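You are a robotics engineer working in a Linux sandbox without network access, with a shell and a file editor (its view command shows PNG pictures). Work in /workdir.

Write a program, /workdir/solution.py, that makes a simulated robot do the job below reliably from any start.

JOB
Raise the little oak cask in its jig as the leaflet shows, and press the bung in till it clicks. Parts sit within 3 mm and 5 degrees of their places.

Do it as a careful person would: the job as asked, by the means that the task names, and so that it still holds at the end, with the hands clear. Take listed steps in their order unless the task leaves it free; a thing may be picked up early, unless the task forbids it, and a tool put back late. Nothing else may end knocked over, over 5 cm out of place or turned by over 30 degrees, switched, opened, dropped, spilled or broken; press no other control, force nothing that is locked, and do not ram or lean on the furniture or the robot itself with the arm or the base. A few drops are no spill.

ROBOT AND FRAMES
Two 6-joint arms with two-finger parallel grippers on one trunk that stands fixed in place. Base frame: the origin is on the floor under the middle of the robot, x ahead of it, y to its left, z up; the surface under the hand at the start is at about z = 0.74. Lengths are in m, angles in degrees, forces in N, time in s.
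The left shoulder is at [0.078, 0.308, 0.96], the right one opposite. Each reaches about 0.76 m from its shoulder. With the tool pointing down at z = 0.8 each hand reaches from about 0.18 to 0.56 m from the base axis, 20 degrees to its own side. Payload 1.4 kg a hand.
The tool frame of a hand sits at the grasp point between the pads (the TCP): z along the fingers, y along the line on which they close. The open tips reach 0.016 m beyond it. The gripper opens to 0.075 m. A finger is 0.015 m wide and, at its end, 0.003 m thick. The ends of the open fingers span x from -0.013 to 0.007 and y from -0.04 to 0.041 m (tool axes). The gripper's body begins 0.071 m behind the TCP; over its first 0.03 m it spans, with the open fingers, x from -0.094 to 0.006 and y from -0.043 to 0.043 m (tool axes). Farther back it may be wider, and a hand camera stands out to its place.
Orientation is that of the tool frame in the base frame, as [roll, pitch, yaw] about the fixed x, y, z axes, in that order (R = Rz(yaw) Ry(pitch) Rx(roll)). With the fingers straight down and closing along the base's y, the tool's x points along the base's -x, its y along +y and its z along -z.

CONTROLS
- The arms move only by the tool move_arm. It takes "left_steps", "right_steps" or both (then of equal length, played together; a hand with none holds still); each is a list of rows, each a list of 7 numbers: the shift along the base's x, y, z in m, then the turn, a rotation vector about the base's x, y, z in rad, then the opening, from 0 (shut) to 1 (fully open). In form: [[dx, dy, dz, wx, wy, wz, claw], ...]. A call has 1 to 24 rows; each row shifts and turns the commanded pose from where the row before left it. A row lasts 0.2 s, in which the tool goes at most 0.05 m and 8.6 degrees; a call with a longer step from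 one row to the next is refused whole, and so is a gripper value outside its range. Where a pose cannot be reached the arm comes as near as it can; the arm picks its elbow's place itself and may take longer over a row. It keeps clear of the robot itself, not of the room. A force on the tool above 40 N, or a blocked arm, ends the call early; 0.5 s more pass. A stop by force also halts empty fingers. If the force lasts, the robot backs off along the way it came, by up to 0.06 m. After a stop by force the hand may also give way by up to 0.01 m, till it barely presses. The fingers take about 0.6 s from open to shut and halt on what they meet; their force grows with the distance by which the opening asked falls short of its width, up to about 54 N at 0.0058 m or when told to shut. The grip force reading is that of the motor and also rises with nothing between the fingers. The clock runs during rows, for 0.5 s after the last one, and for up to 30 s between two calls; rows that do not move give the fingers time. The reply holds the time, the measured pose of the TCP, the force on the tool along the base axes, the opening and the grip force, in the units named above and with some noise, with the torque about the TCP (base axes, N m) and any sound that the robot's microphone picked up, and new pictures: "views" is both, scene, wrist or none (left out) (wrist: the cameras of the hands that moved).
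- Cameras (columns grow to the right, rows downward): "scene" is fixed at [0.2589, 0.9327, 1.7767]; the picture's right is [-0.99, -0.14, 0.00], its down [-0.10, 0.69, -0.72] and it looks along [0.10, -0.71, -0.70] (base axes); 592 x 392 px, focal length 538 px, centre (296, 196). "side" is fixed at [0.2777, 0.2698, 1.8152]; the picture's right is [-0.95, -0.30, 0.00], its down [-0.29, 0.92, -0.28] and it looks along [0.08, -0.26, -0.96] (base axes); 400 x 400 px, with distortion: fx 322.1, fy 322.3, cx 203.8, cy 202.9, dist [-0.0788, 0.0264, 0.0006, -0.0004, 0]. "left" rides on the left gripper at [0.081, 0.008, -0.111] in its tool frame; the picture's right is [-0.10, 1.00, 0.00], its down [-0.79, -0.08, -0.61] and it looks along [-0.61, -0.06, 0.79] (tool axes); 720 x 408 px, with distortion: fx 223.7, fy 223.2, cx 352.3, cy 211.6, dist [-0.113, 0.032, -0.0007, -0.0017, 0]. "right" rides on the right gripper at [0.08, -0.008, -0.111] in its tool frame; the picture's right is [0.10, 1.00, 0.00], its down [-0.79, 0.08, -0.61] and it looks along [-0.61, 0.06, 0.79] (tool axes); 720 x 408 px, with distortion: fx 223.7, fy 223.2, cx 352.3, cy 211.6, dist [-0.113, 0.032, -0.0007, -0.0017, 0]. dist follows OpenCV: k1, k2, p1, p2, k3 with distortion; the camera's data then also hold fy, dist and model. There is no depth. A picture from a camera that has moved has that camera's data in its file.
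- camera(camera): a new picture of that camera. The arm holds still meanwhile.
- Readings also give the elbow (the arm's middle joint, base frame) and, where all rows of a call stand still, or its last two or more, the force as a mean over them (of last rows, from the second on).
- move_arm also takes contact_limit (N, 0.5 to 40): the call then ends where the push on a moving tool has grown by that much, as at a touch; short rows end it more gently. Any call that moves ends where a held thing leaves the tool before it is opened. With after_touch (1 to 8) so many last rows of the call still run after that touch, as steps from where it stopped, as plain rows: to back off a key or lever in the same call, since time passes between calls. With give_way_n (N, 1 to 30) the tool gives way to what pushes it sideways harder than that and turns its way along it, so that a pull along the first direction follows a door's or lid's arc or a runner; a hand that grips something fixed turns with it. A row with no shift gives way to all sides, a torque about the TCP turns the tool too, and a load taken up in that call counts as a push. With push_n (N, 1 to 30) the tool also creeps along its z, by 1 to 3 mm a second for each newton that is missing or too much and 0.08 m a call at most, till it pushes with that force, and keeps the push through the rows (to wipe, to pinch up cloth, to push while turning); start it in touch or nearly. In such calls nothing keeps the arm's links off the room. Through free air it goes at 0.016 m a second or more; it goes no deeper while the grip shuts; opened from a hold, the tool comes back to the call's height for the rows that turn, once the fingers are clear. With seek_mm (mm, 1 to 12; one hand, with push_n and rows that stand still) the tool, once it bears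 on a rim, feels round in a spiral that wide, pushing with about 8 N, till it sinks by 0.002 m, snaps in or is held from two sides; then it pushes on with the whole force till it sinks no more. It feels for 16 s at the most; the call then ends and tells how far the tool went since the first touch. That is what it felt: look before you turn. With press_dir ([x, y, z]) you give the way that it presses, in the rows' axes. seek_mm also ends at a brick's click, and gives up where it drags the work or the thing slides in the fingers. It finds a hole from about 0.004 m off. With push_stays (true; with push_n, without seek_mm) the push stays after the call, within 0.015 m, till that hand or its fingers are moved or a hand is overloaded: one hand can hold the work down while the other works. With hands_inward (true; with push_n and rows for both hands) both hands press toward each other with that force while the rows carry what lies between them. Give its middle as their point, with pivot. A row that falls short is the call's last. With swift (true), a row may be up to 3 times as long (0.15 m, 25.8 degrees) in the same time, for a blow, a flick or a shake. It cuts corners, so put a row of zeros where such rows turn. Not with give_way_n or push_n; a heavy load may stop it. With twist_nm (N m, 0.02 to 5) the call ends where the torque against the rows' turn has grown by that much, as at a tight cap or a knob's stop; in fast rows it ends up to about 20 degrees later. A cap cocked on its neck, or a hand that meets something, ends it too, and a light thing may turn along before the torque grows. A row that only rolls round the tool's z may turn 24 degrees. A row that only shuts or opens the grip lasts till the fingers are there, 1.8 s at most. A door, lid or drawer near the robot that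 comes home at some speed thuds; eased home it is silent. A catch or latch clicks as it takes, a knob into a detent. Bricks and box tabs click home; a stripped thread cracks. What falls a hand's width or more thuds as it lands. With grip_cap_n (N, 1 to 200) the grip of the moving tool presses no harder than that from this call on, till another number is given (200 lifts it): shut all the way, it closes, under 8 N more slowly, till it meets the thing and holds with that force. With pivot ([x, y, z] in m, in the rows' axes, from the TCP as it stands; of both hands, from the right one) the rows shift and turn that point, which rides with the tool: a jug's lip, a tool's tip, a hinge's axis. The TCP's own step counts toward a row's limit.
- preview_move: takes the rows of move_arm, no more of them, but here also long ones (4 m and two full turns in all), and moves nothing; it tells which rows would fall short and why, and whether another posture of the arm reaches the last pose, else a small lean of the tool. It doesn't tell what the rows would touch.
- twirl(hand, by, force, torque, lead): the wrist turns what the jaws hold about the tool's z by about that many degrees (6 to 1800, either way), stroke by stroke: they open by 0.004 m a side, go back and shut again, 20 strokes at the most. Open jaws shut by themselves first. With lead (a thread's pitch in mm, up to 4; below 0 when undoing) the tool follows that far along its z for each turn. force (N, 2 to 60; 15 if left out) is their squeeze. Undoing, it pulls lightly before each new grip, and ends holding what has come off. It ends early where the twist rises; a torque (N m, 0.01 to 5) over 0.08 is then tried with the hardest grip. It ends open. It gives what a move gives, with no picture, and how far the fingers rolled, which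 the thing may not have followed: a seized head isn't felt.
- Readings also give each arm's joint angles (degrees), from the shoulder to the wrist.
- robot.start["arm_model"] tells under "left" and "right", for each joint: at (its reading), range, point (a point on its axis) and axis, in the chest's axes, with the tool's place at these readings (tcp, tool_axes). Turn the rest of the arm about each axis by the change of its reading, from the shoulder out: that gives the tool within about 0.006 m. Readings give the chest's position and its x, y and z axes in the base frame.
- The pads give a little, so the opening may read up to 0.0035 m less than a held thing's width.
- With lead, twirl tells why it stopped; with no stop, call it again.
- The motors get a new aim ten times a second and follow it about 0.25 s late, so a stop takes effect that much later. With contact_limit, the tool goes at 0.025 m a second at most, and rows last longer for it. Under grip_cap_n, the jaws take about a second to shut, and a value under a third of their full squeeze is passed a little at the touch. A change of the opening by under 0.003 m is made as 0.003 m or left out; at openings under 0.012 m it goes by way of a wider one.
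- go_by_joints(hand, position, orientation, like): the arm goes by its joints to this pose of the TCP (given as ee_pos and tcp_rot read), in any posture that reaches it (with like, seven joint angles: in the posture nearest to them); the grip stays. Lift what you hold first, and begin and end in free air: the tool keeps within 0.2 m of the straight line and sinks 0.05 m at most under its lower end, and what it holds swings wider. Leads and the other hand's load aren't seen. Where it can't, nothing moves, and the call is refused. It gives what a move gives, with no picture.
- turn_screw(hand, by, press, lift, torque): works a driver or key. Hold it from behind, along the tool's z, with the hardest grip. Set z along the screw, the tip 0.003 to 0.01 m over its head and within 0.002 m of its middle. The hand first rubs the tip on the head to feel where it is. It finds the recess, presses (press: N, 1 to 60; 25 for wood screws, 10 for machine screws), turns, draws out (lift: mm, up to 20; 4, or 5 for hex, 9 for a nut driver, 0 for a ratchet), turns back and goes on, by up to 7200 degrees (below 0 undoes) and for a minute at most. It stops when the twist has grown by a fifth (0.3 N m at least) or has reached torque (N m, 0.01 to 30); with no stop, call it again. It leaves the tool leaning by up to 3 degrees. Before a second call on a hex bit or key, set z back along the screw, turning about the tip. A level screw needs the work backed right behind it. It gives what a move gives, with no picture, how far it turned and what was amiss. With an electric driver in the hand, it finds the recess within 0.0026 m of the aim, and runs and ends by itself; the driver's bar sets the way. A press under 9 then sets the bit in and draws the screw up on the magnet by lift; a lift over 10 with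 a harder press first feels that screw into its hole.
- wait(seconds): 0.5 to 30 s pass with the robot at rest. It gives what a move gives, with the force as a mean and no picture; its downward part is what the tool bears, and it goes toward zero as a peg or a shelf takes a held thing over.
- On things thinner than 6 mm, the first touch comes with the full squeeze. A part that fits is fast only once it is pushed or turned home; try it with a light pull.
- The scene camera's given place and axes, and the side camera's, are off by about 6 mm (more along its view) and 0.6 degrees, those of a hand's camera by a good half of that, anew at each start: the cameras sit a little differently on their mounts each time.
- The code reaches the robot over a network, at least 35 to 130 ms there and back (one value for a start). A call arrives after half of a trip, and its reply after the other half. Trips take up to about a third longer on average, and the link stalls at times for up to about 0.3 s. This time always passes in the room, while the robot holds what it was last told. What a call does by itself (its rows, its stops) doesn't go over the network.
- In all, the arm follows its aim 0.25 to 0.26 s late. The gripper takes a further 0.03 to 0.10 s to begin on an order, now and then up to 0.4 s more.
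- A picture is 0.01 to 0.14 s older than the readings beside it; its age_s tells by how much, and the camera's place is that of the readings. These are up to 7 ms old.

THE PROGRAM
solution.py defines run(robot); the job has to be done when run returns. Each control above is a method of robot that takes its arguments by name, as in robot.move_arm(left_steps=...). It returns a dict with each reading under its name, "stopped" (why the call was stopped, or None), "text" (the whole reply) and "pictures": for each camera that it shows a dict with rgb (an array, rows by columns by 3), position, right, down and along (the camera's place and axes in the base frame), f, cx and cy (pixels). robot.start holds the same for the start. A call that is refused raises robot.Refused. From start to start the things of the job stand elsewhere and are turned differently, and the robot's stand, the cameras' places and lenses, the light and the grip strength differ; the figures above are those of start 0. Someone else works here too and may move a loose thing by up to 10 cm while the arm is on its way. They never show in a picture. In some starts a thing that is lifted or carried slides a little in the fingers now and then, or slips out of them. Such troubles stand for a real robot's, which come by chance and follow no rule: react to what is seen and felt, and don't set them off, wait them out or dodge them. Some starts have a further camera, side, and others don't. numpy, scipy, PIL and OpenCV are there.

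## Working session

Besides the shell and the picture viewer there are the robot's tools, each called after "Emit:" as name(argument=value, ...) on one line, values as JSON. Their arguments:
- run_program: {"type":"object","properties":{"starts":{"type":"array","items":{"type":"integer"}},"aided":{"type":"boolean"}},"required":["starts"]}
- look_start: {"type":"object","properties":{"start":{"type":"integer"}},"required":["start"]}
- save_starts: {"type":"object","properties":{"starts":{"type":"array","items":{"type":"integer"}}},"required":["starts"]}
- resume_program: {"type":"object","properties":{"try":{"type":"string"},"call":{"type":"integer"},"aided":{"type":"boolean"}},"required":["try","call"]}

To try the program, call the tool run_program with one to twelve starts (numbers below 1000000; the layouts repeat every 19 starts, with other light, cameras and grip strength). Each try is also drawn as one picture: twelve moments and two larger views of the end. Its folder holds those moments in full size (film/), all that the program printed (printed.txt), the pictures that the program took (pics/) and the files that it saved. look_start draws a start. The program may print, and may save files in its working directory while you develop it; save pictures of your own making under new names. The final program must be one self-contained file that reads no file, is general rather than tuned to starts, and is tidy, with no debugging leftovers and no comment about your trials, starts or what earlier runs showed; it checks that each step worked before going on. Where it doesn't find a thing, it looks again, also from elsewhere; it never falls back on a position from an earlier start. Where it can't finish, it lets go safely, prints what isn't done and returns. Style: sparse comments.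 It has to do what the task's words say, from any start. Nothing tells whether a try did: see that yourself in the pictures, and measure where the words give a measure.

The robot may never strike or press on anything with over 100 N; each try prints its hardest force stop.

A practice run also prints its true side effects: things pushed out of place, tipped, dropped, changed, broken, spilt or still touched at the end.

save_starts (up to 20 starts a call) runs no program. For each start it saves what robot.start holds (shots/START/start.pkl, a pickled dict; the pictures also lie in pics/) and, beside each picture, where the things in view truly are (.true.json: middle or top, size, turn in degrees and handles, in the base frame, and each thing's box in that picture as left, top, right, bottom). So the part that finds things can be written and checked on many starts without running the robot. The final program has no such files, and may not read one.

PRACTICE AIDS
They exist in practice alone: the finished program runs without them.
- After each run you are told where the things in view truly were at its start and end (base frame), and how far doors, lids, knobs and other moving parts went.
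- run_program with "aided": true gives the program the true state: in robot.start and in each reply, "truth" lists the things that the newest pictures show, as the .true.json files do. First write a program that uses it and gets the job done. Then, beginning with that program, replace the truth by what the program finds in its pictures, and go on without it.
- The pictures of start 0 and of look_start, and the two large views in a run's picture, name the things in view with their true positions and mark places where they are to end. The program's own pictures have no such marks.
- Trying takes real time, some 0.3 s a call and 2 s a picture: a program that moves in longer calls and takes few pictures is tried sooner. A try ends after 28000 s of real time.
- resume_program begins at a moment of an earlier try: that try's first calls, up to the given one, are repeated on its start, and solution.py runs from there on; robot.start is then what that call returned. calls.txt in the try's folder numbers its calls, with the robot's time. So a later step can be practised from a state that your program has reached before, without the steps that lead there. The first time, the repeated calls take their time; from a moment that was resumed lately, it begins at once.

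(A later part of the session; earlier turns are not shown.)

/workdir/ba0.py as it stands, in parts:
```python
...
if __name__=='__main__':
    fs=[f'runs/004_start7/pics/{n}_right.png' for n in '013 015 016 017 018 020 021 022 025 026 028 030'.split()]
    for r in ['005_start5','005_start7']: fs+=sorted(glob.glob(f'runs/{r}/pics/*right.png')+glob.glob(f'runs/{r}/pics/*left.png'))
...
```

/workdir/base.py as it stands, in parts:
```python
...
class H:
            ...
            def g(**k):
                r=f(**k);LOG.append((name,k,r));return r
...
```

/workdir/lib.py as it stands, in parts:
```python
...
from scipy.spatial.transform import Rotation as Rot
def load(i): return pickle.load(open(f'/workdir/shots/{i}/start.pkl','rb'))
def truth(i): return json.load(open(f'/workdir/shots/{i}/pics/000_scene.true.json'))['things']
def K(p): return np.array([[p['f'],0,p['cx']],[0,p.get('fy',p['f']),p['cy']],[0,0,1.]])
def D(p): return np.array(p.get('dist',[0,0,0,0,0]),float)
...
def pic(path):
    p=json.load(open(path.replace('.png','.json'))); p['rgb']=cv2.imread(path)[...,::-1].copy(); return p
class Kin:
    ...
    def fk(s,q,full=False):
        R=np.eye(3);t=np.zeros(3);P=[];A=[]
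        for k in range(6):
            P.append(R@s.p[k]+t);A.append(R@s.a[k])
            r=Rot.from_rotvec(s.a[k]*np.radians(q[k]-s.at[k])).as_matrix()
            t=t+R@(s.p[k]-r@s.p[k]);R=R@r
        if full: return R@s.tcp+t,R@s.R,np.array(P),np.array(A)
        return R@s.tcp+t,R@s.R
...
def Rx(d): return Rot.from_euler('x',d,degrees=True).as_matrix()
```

View /workdir/v/a.png

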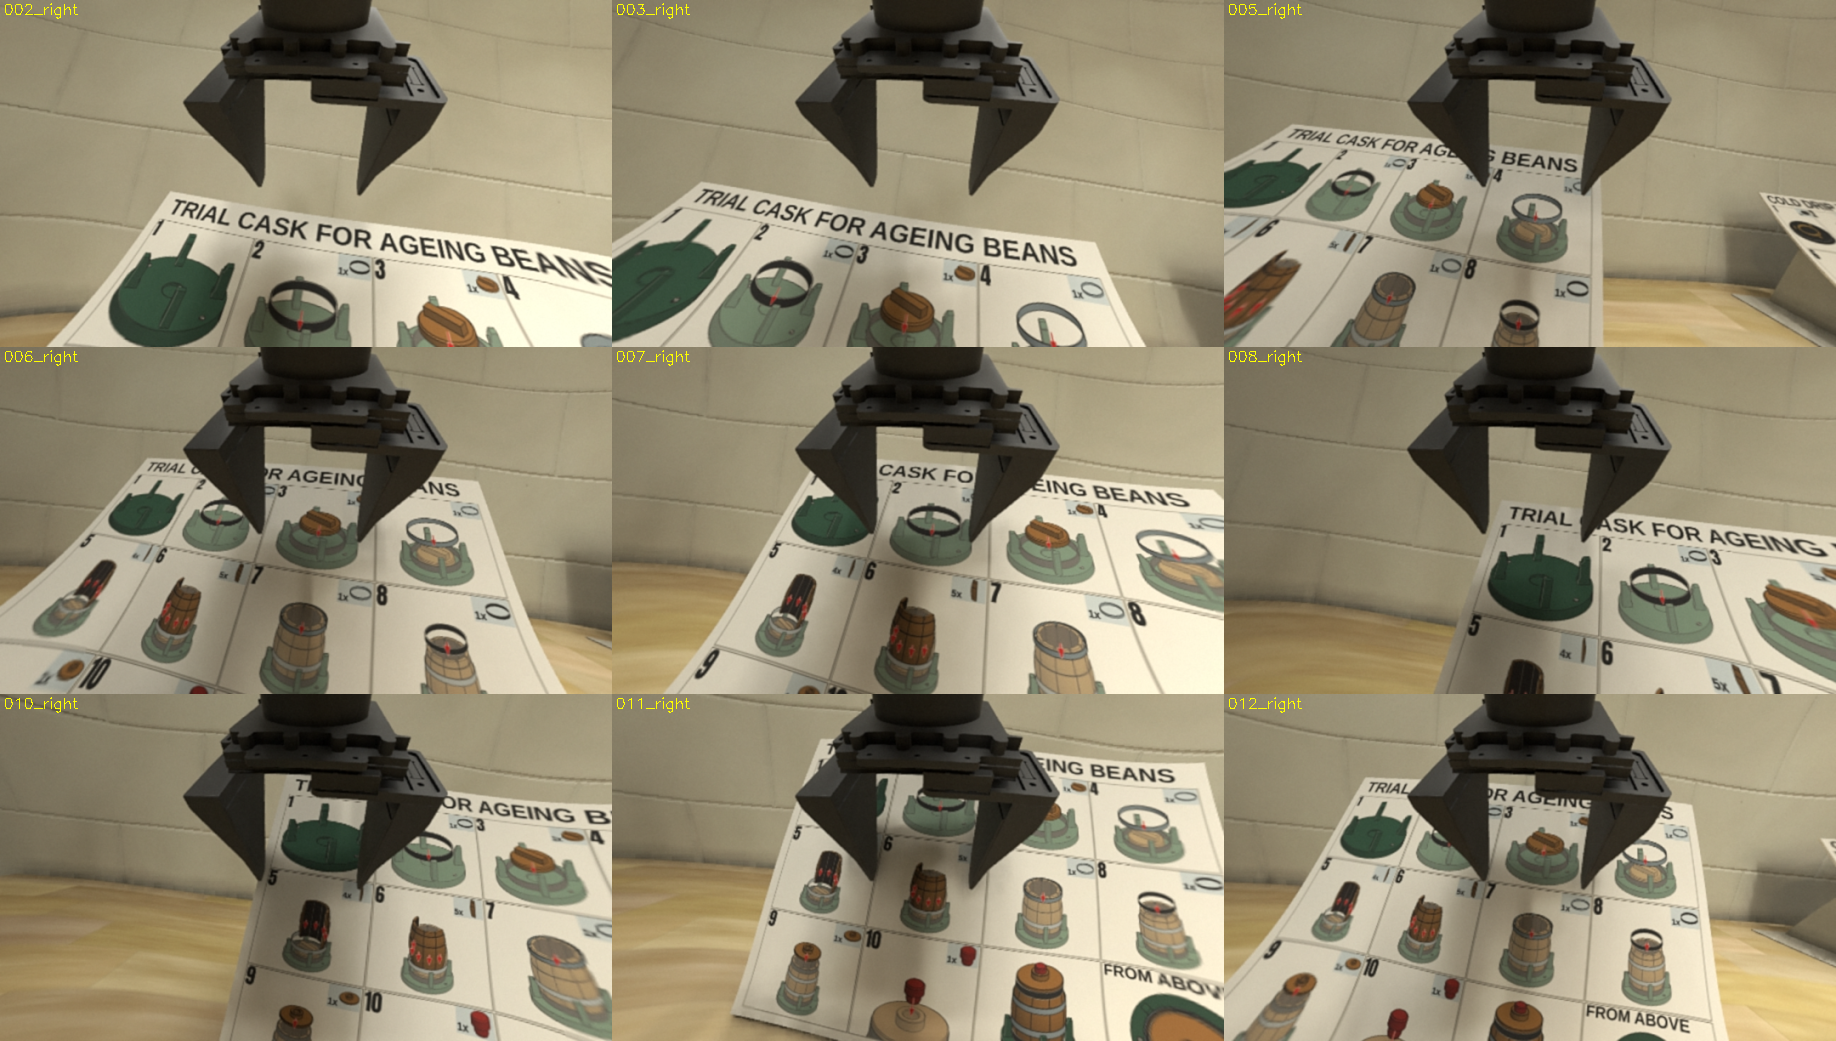

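```bash
cd /workdir && cat > t1.py <<'E'
from lib import *
ims=[]
for n in ['007','010','011','012']:
    p=pic(f'runs/004_start7/pics/{n}_right.png')
    K2=np.array([[-400,0,480],[0,-400,200],[0,0,1.]])
    m=cv2.initUndistortRectifyMap(K(p),D(p),Rx(-20),K2,(960,560),cv2.CV_32FC1)
    im=cv2.remap(p['rgb'],*m,cv2.INTER_CUBIC)[...,::-1].copy()
    for x in range(0,960,100): cv2.putText(im,str(x),(x,10),0,.35,(255,255,0));cv2.line(im,(x,0),(x,15),(255,255,0))
    for y in range(0,560,100): cv2.putText(im,str(y),(0,y),0,.35,(255,255,0));cv2.line(im,(0,y),(25,y),(255,255,0))
    ims.append(im)
cv2.imwrite('v/a.png',np.vstack([np.hstack(ims[:2]),np.hstack(ims[2:4])]))
E
python3 t1.py
```

```text
(no output)
```

View /workdir/v/a.png

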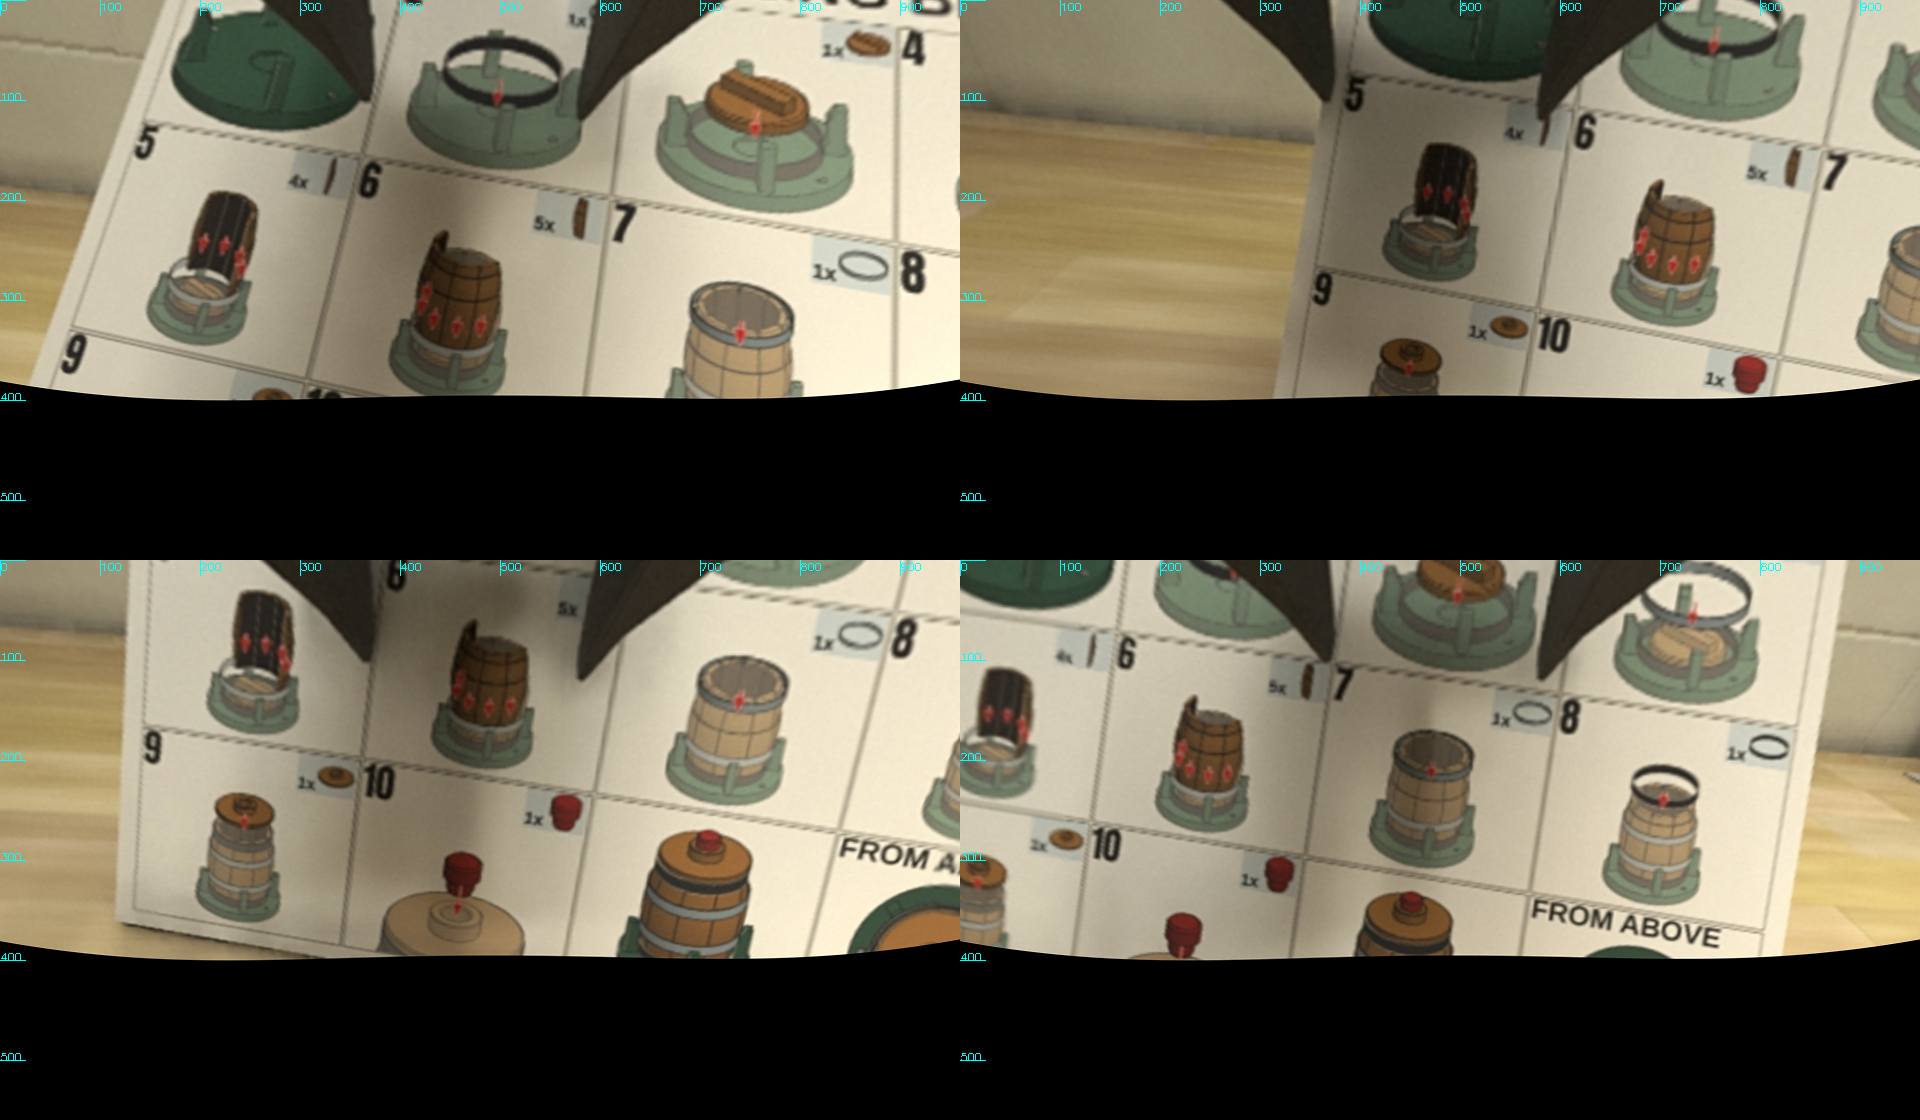

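```bash
cd /workdir && cat > t1.py <<'E'
from lib import *
ims=[]
K2=np.array([[-400,0,480],[0,-400,200],[0,0,1.]])
for n,c in [('010',[(388,74),(614,108),(578,310),(355,268)]),('010',[(614,108),(867,148),(822,357),(578,310)]),('012',[(373,101),(600,135),(570,333),(338,298)]),
  ('007',[(145,121),(360,158),(308,381),(72,330)]),('012',[(158,68),(373,101),(338,298),(131,263)]),('011',[(365,201),(596,234),(566,400+0),(341,385)])]:
    p=pic(f'runs/004_start7/pics/{n}_right.png')
    H=cv2.getPerspectiveTransform(np.float32([(0,0),(1,0),(1,1),(0,1)]),np.float32(c));M=np.linalg.inv(K2)@H
    a=np.linalg.norm(M[:,0])/np.linalg.norm(M[:,1]);print(n,a,M[:,0]@M[:,1]/np.linalg.norm(M[:,0])/np.linalg.norm(M[:,1]))
    W=800;Hh=int(W/1.15);g=np.mgrid[0:1:Hh*1j,0:1:W*1j]
    X=np.stack([g[1],g[0],g[0]*0+1],-1).reshape(-1,3)@M.T@Rx(-20)
    uv=cv2.projectPoints(X,np.zeros(3),np.zeros(3),K(p),D(p))[0].reshape(Hh,W,2).astype('f4')
    im=cv2.remap(p['rgb'],uv[...,0],uv[...,1],cv2.INTER_LANCZOS4)[...,::-1].astype('f4')
    im=(255*(im/np.percentile(im,99)).clip(0,1)**.75).astype('u1')[100:,200:600].copy()
    im=cv2.resize(im,None,fx=1.5,fy=1.5)
    cv2.imwrite(f'v/panel{len(ims)}.png',im)
    for x in range(0,600,50): cv2.putText(im,str(x),(x,10),0,.35,(255,0,0));cv2.line(im,(x,0),(x,15),(255,0,0))
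    for y in range(0,900,50): cv2.putText(im,str(y),(0,y),0,.35,(255,0,0));cv2.line(im,(0,y),(25,y),(255,0,0))
    ims.append(im)
cv2.imwrite('v/a.png',np.hstack(ims[:3]))
E
python3 t1.py
```

```text
010 1.13630552558426 -0.003702218217734029
010 1.1607586074445861 0.01164028108035854
012 1.1605812904779587 -0.013129887656063363
007 1.1033055150313842 0.0211200643852741
012 1.088895613799892 -0.04126339034180011
011 1.2825593386902445 0.009777913619616793
```

View /workdir/v/a.png

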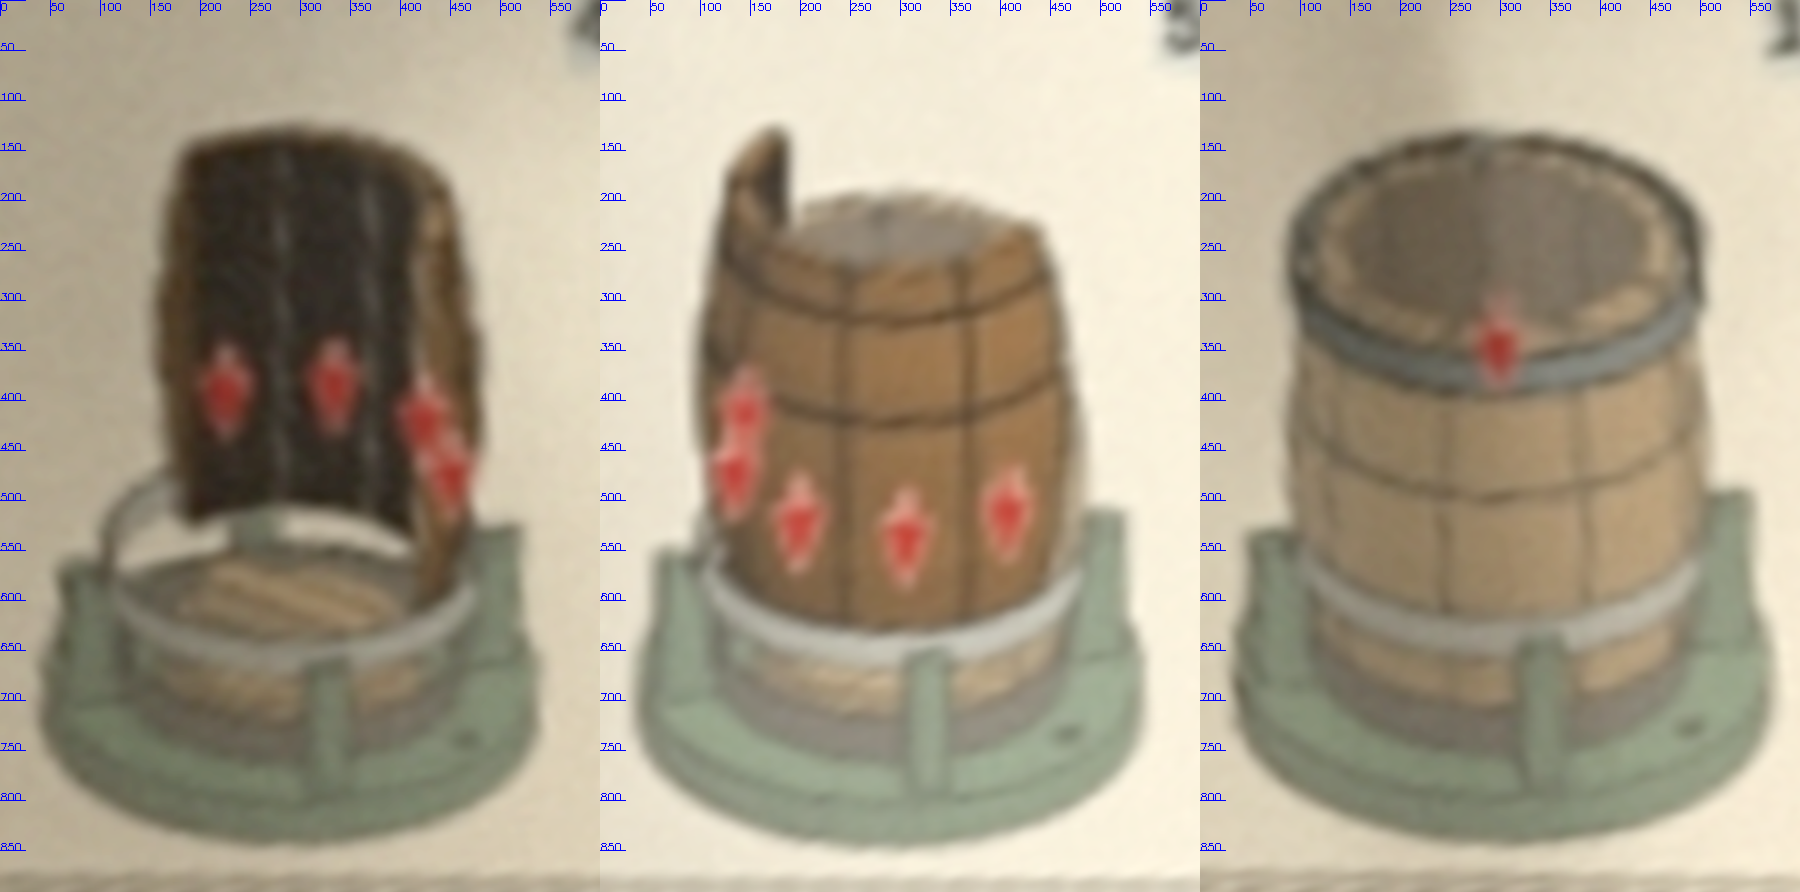

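```bash
cd /workdir
python3 - <<'E'
from lib import *
np.set_printoptions(precision=4,suppress=True,linewidth=200)
for i in (0,7):
  s=load(i)
  if i==0: print([k for k in s])
  print(s['chest position'],s['chest axes'])
  for h in ('left','right'):
    m=s['arm_model'][h]
    if i==0: print({k:v for k,v in m.items()})
    k=Kin(m);x,R,P,A=k.fk(np.zeros(6),True);print(h);print(np.c_[P,A]);print(x);print(R)
E
```

```text
['stopped', 'text', 'time_s', 'left_ee_pos', 'left_tcp_rot', 'left_ft_force', 'left_wrist_torque', 'left_width', 'left_grip_force', 'left_joint angles', 'left_elbow', 'right_ee_pos', 'right_tcp_rot', 'right_ft_force', 'right_wrist_torque', 'right_width', 'right_grip_force', 'right_joint angles', 'right_elbow', 'chest position', 'chest axes', 'pictures', 'arm_model']
[-0.0, -0.0, 0.96] [[1.0, -0.0004, 0.0], [0.0004, 1.0, 0.0], [0.0, 0.0, 1.0]]
{'at': [-23.59, 6.46, 0.0, 98.39, 75.25, 90.41, -23.2], 'range': [[-148.0, 173.0], [-88.0, 118.0], [0.0, 0.0], [2.0, 175.0], [-88.0, 88.0], [2.0, 178.0], [-118.0, 118.0]], 'point': [[0.06, 0.3, -0.0409], [0.0783, 0.308, 0.0], [0.0783, 0.308, 0.0], [0.1056, 0.3199, 0.2623], [0.3367, 0.4208, 0.2575], [0.3728, 0.4366, 0.1834], [0.3364, 0.421, 0.1482]], 'axis': [[0.0, 0.0, -1.0], [-0.4002, 0.9164, 0.0], [0.0, 0.0, 0.0], [-0.4002, 0.9164, 0.0], [-0.4002, 0.9164, 0.0], [0.9164, 0.4002, -0.0018], [0.0045, -0.0059, 1.0]], 'slides': [False, False, False, False, False, False, False], 'tcp': [0.2918, 0.4215, 0.0174], 'tool_axes': [[-1.0, -0.0068, 0.0045], [-0.0068, 1.0, 0.0059], [-0.0045, 0.0059, -1.0]]}
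left
[[ 0.06    0.3     0.9191  0.      0.     -1.    ]
 [ 0.08    0.3     0.96   -0.      1.      0.    ]
 [ 0.0801  0.3     1.224  -0.      1.     -0.    ]
 [ 0.0201  0.3     1.469  -0.      1.     -0.    ]
 [-0.0195  0.3     1.543  -1.     -0.      0.0001]
 [ 0.0201  0.2647  1.543   0.      1.     -0.0001]]
[0.0641 0.1337 1.543 ]
[[ 1.  0.  0.]
 [ 0.  0. -1.]
 [-0.  1.  0.]]
{'at': [11.48, 7.68, 0.0, 86.85, 85.12, 89.28, 11.29], 'range': [[-148.0, 173.0], [-88.0, 118.0], [0.0, 0.0], [2.0, 175.0], [-88.0, 88.0], [2.0, 178.0], [-118.0, 118.0]], 'point': [[0.06, -0.3, -0.0409], [0.0796, -0.296, 0.0], [0.0796, -0.296, 0.0], [0.1142, -0.289, 0.2616], [0.3582, -0.2394, 0.3021], [0.3973, -0.2315, 0.2283], [0.3587, -0.2389, 0.1928]], 'axis': [[0.0, 0.0, 1.0], [-0.1991, 0.98, 0.0], [0.0, 0.0, 0.0], [-0.1991, 0.98, 0.0], [-0.1991, 0.98, 0.0], [-0.98, -0.1991, -0.0061], [0.0035, 0.0136, -0.9999]], 'slides': [False, False, False, False, False, False, False], 'tcp': [0.3152, -0.2372, 0.0616], 'tool_axes': [[-1.0, -0.0034, -0.0036], [-0.0035, 0.9999, 0.0136], [0.0035, 0.0136, -0.9999]]}
right
[[ 0.06   -0.3     0.9191  0.      0.      1.    ]
 [ 0.08   -0.3     0.96   -0.0001  1.      0.    ]
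 [ 0.08   -0.3     1.224  -0.0001  1.      0.    ]
 [ 0.02   -0.3     1.469  -0.0001  1.     -0.    ]
 [-0.0194 -0.3     1.543   1.      0.0001 -0.    ]
 [ 0.0201 -0.2648  1.543  -0.0001  1.     -0.0001]]
[ 0.064  -0.1337  1.543 ]
[[ 1.      0.     -0.0001]
 [ 0.0001 -0.0001  1.    ]
 [ 0.     -1.     -0.0001]]
[0.0, 0.0, 0.9601] [[1.0, -0.0004, 0.0], [0.0004, 1.0, 0.0], [0.0, 0.0, 1.0]]
left
[[ 0.06    0.3     0.9191  0.      0.     -1.    ]
 [ 0.08    0.3     0.96   -0.0001  1.      0.    ]
 [ 0.0801  0.3     1.224  -0.0001  1.     -0.    ]
 [ 0.02    0.2999  1.4689 -0.0001  1.     -0.    ]
 [-0.0195  0.3     1.5429 -1.     -0.0001  0.    ]
 [ 0.0201  0.2647  1.5429 -0.0001  1.      0.0001]]
[0.0641 0.1337 1.5429]
[[ 1.      0.      0.0001]
 [ 0.0001 -0.0001 -1.    ]
 [-0.      1.     -0.0001]]
right
[[ 0.06   -0.3     0.9191  0.      0.      1.    ]
 [ 0.08   -0.3     0.96    0.      1.      0.    ]
 [ 0.08   -0.3     1.224   0.      1.     -0.    ]
 [ 0.02   -0.3     1.469   0.      1.     -0.    ]
 [-0.0195 -0.3     1.5429  1.     -0.     -0.    ]
 [ 0.02   -0.2646  1.543   0.0001  1.      0.    ]]
[ 0.064  -0.1337  1.543 ]
[[ 1.  0.  0.]
 [-0.  0.  1.]
 [ 0. -1.  0.]]
```

```bash
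cd /workdir && python3 - <<'E'
from lib import *
ims=[]
for i in [0,1,2,3,4,6,8,9,10,12,13,15]:
    s=load(i);im=s['pictures']['right' if i%2==0 else 'left']['rgb'][::-1,::-1,::-1]
    im=cv2.resize(im,None,fx=.85,fy=.85,interpolation=cv2.INTER_AREA);cv2.putText(im,str(i),(3,14),0,.5,(0,255,255));ims.append(im)
cv2.imwrite('v/a.png',np.vstack([np.hstack(ims[k:k+3]) for k in range(0,12,3)]))
E
```

```text
(no output)
```

View /workdir/v/a.png

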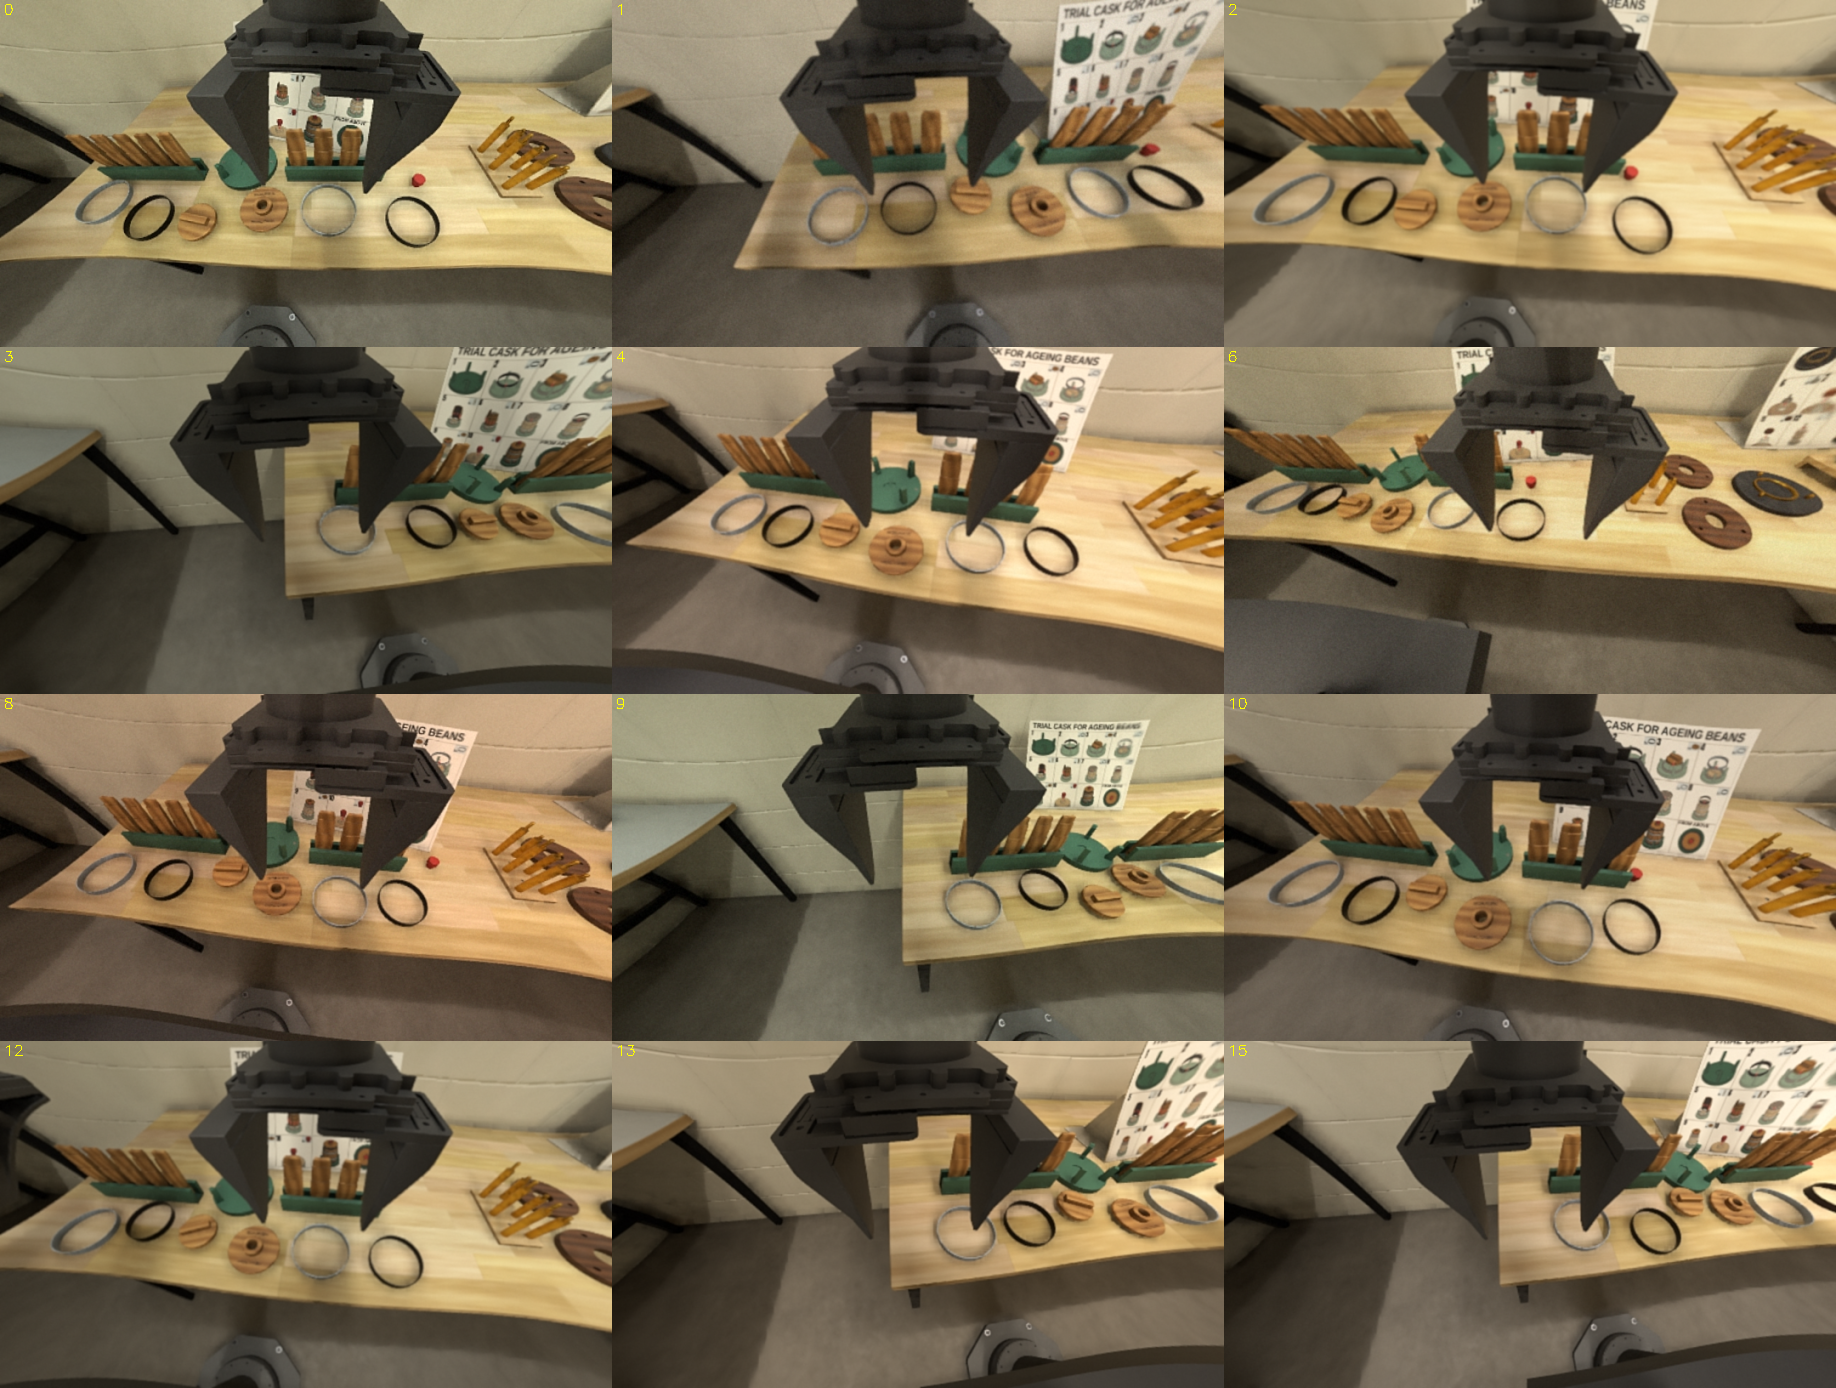

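```bash
cd /workdir && mkdir -p src && cat > src/a_math.py <<'E'
import cv2
import numpy as np
from scipy.spatial.transform import Rotation as Rot

inv = np.linalg.inv
norm = np.linalg.norm


def pose(p=(0, 0, 0), R=np.eye(3)):
    T = np.eye(4)
    T[:3, :3], T[:3, 3] = R, p
    return T


def turn(axis, deg):
    return Rot.from_euler(axis, deg, degrees=True).as_matrix()


def apply(T, X):
    return np.asarray(X) @ T[:3, :3].T + T[:3, 3]


def twist(v):
    return pose(v[:3], Rot.from_rotvec(v[3:]).as_matrix())


def gap(A, B):
    """Shift and rotation vector, in the outer frame, that take pose A to pose B."""
    return np.r_[B[:3, 3] - A[:3, 3], Rot.from_matrix(B[:3, :3] @ A[:3, :3].T).as_rotvec()]


def nudge(T, v):
    return pose(T[:3, 3] + v[:3], Rot.from_rotvec(v[3:]).as_matrix() @ T[:3, :3])


def raised(T, dz):
    return pose(T[:3, 3] + (0, 0, dz), T[:3, :3])


def downward(yaw, lean=0):
    """Tool axes with the fingers down, leaning towards the heading yaw."""
    return turn('yz', [180 - lean, yaw])


def wrap(deg):
    return (deg + 180) % 360 - 180


def polar(r, deg):
    return np.array([r * np.cos(np.radians(deg)), r * np.sin(np.radians(deg)), 0])
E
cat > src/b_chain.py <<'E'
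class Chain:
    """Kinematics of one arm: a turntable, three parallel joints and a two-joint wrist."""
    USED = [0, 1, 3, 4, 5, 6]

    def __init__(self, model, chest):
        self.zero = np.array(model['at'])[self.USED]
        self.range = np.array(model['range'])[self.USED]
        self.point = apply(chest, np.array(model['point'])[self.USED])
        axis = np.array(model['axis'])[self.USED] @ chest[:3, :3].T
        self.axis = axis / norm(axis, axis=1)[:, None]
        self.tool = chest @ pose(model['tcp'], Rot.from_matrix(np.array(model['tool_axes']).T).as_matrix())
        self.cross = np.cross(np.eye(3), self.axis[:, None])
        self.tool, self.point, self.axis = self.frames(np.array([0, 0, 90, 0, 90, 0]))
        self.zero = np.array([0., 0, 90, 0, 90, 0])
        self.cross = np.cross(np.eye(3), self.axis[:, None])
        p, a = self.point, self.axis
        wrist = p[4] + a[4] * ((p[5] - p[4]) @ a[4])
        self.wrist = apply(inv(self.tool), wrist)
        links = np.diff(np.vstack([p[1:4], wrist])[:, ::2], axis=0)
        self.length, self.slant = norm(links, axis=1), np.arctan2(*links.T)

    def frames(self, q):
        """Tool pose, and a point and the direction of each joint axis."""
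        T, points, axes = np.eye(4), [], []
        for p, a, K, angle in zip(self.point, self.axis, self.cross, np.radians(q - self.zero)):
            points.append(apply(T, p))
            axes.append(T[:3, :3] @ a)
            R = np.eye(3) + np.sin(angle) * K + (1 - np.cos(angle)) * K @ K
            T = T @ pose(p - R @ p, R)
        return T @ self.tool, np.array(points), np.array(axes)

    def fk(self, q):
        return self.frames(q)[0]

    def jacobian(self, q, at=None):
        """Shift of a point that rides with the tool, and the tool's turn, for a degree of each joint."""
        T, points, axes = self.frames(q)
        return np.radians(np.hstack([np.cross(axes, (T[:3, 3] if at is None else at) - points), axes]).T)

    def ik(self, T):
        """Elbow-up joint angles for one pose or a stack of them; NaN beyond reach."""
        R = T[..., :3, :3]
        w = T[..., :3, 3] + R @ self.wrist - self.point[0]
        heading = np.arctan2(w[..., 1], w[..., 0])
        ahead = np.stack([np.cos(heading), np.sin(heading), 0 * heading], -1)
        side = np.cross([0, 0, 1], ahead)
        z = R[..., 2]
        pitch = np.arctan2((z * ahead).sum(-1), z[..., 2]) % (2 * np.pi)
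        normal = ahead * np.cos(pitch)[..., None] - np.array([0, 0, 1]) * np.sin(pitch)[..., None]
        shoulder = self.point[1] - self.point[0]
        l1, l2, l3 = self.length
        x = np.hypot(w[..., 0], w[..., 1]) - shoulder[0] - l3 * np.sin(pitch)
        y = w[..., 2] - shoulder[2] - l3 * np.cos(pitch)
        c = (x * x + y * y - l1 * l1 - l2 * l2) / (2 * l1 * l2)
        bend = np.arccos(np.where(np.abs(c) < 1, c, np.nan))
        upper = np.arctan2(x, y) - np.arctan2(l2 * np.sin(bend), l1 + l2 * np.cos(bend))
        q2 = upper - self.slant[0]
        q3 = upper + bend - self.slant[1] - q2
        hand = self.axis[0, 2]
        roll = np.arctan2(-(R[..., 1] * normal).sum(-1), (R[..., 0] * normal).sum(-1))
        q = [heading * hand, q2, q3, pitch - self.slant[2] - q2 - q3, -np.arcsin((z * side).sum(-1)) * hand, roll * hand]
        return np.degrees(np.stack(q, -1)) + self.zero

    def margin(self, q):
        """Degrees left to the nearest joint limit."""
        return np.nan_to_num(np.minimum(q - self.range[:, 0], self.range[:, 1] - q), nan=-99).min(-1)
E
cat > dev.py <<'E'
import glob,pickle,time,json,sys,os
def _load(*names):
    for f in sorted(glob.glob('/workdir/src/*.py')):
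        if os.path.basename(f)[0] in names: exec(compile(open(f).read(),f,'exec'),globals())
_load(*os.environ.get('PARTS','abcdefghijklmnopqrs'))
np.set_printoptions(precision=3,suppress=True,linewidth=200)
def load(i): return pickle.load(open(f'/workdir/shots/{i}/start.pkl','rb'))
def truth(i): return json.load(open(f'/workdir/shots/{i}/pics/000_scene.true.json'))['things']
def pic(path):
    p=json.load(open(path.replace('.png','.json'))); p['rgb']=cv2.imread(path)[...,::-1].copy(); return p
def chest(s): return pose(s['chest position'],Rot.from_matrix(np.array(s['chest axes']).T).as_matrix())
E
cat > t1.py <<'E'
from dev import *
st,LOG,_=pickle.load(open('runs/005_start7/log.pkl','rb'))
for h in ('left','right'):
  for C in (chest(st),pose((0,0,.96)),pose(st['chest position'],np.array(st['chest axes']))):
    c=Chain(st['arm_model'][h],C);E=[];I=[]
    for n,k,r in LOG:
        if h+'_ee_pos' not in r: continue
        q=np.array(r[h+'_joint angles'])[c.USED];T=pose(r[h+'_ee_pos'],turn('xyz',r[h+'_tcp_rot']))
        E.append(gap(c.fk(q),T)*[1e3,1e3,1e3,57,57,57]);I.append(c.ik(c.fk(q))-q)
    print(h,np.mean(E,0),np.std(E,0),np.abs(I).max(0))
  print(c.length,np.degrees(c.slant),c.wrist)
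print(LOG[3][2]['text'])
print({k:v for k,v in [r for n,k,r in LOG if r['pictures']][0]['pictures'].items() for k,v in v.items() if k!='rgb'})
E
python3 t1.py
```

```text
left [-0.034  0.196 -0.245  0.011 -0.01  -0.032] [0.157 0.181 0.279 0.048 0.036 0.055] [0.024 0.015 0.032 0.04  0.005 0.003]
left [ 0.049  0.04  -0.145  0.011 -0.01  -0.054] [0.157 0.198 0.279 0.048 0.036 0.055] [0.002 0.015 0.032 0.04  0.005 0.003]
left [ 0.132 -0.117 -0.245  0.011 -0.01  -0.077] [0.2   0.223 0.279 0.048 0.036 0.055] [0.025 0.015 0.032 0.04  0.005 0.003]
[0.264 0.252 0.074] [ 0.014 76.225 90.024] [-0.044 -0.    -0.166]
right [ 0.055  0.194 -0.152  0.     0.002  0.016] [0.209 0.222 0.263 0.04  0.049 0.056] [0.021 0.029 0.06  0.032 0.003 0.003]
right [-0.017  0.023 -0.052  0.     0.002 -0.007] [0.208 0.223 0.263 0.04  0.049 0.056] [0.006 0.029 0.06  0.032 0.003 0.003]
right [-0.088 -0.149 -0.152  0.     0.002 -0.03 ] [0.217 0.231 0.263 0.04  0.049 0.056] [0.029 0.029 0.06  0.032 0.003 0.003]
[0.264 0.252 0.074] [ 0.005 76.239 89.984] [-0.044  0.    -0.166]
time_s: 5.9
left_ee_pos: [0.285, 0.4245, 0.9782]
left_tcp_rot: [179.7, -1.0, -179.6]
left_ft_force: [-0.5, 0.6, 0.7]
left_wrist_torque: [0.0, -0.02, 0.02]
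left_width: 0.075
left_grip_force: 0.0
left_joint angles: [-24.5, 6.0, 0.0, 98.8, 76.0, 90.7, -24.0]
left_elbow: [0.1029, 0.3201, 1.2231]
right_ee_pos: [0.5237, -0.0535, 0.9658]
right_tcp_rot: [179.1, 29.7, -155.7]
right_ft_force: [-1.1, -1.2, 0.2]
right_wrist_torque: [0.02, 0.05, -0.01]
right_width: 0.075
right_grip_force: 0.0
right_joint angles: [28.1, 41.6, 0.0, 53.3, 55.4, 91.0, 3.3]
right_elbow: [0.2319, -0.2079, 1.1578]
right joints allow a turn about the tool's z of: [110.0, -120.0]
chest position: [0.0, 0.0, 0.9601]
chest axes: [[1.0, 0.0, 0.0], [0.0, 1.0, 0.0], [0.0, 0.0, 1.0]]
{'position': array([ 0.461, -0.093,  0.86 ]), 'right': array([-0.482,  0.874, -0.067]), 'down': array([-0.008,  0.072,  0.997]), 'along': array([ 0.876,  0.481, -0.028]), 'f': 223.7, 'cx': 352.3, 'cy': 211.6, 'fy': 223.2, 'dist': array([-0.113,  0.032, -0.001, -0.002,  0.   ]), 'model': 'radial', 'age_s': 0.036}
```

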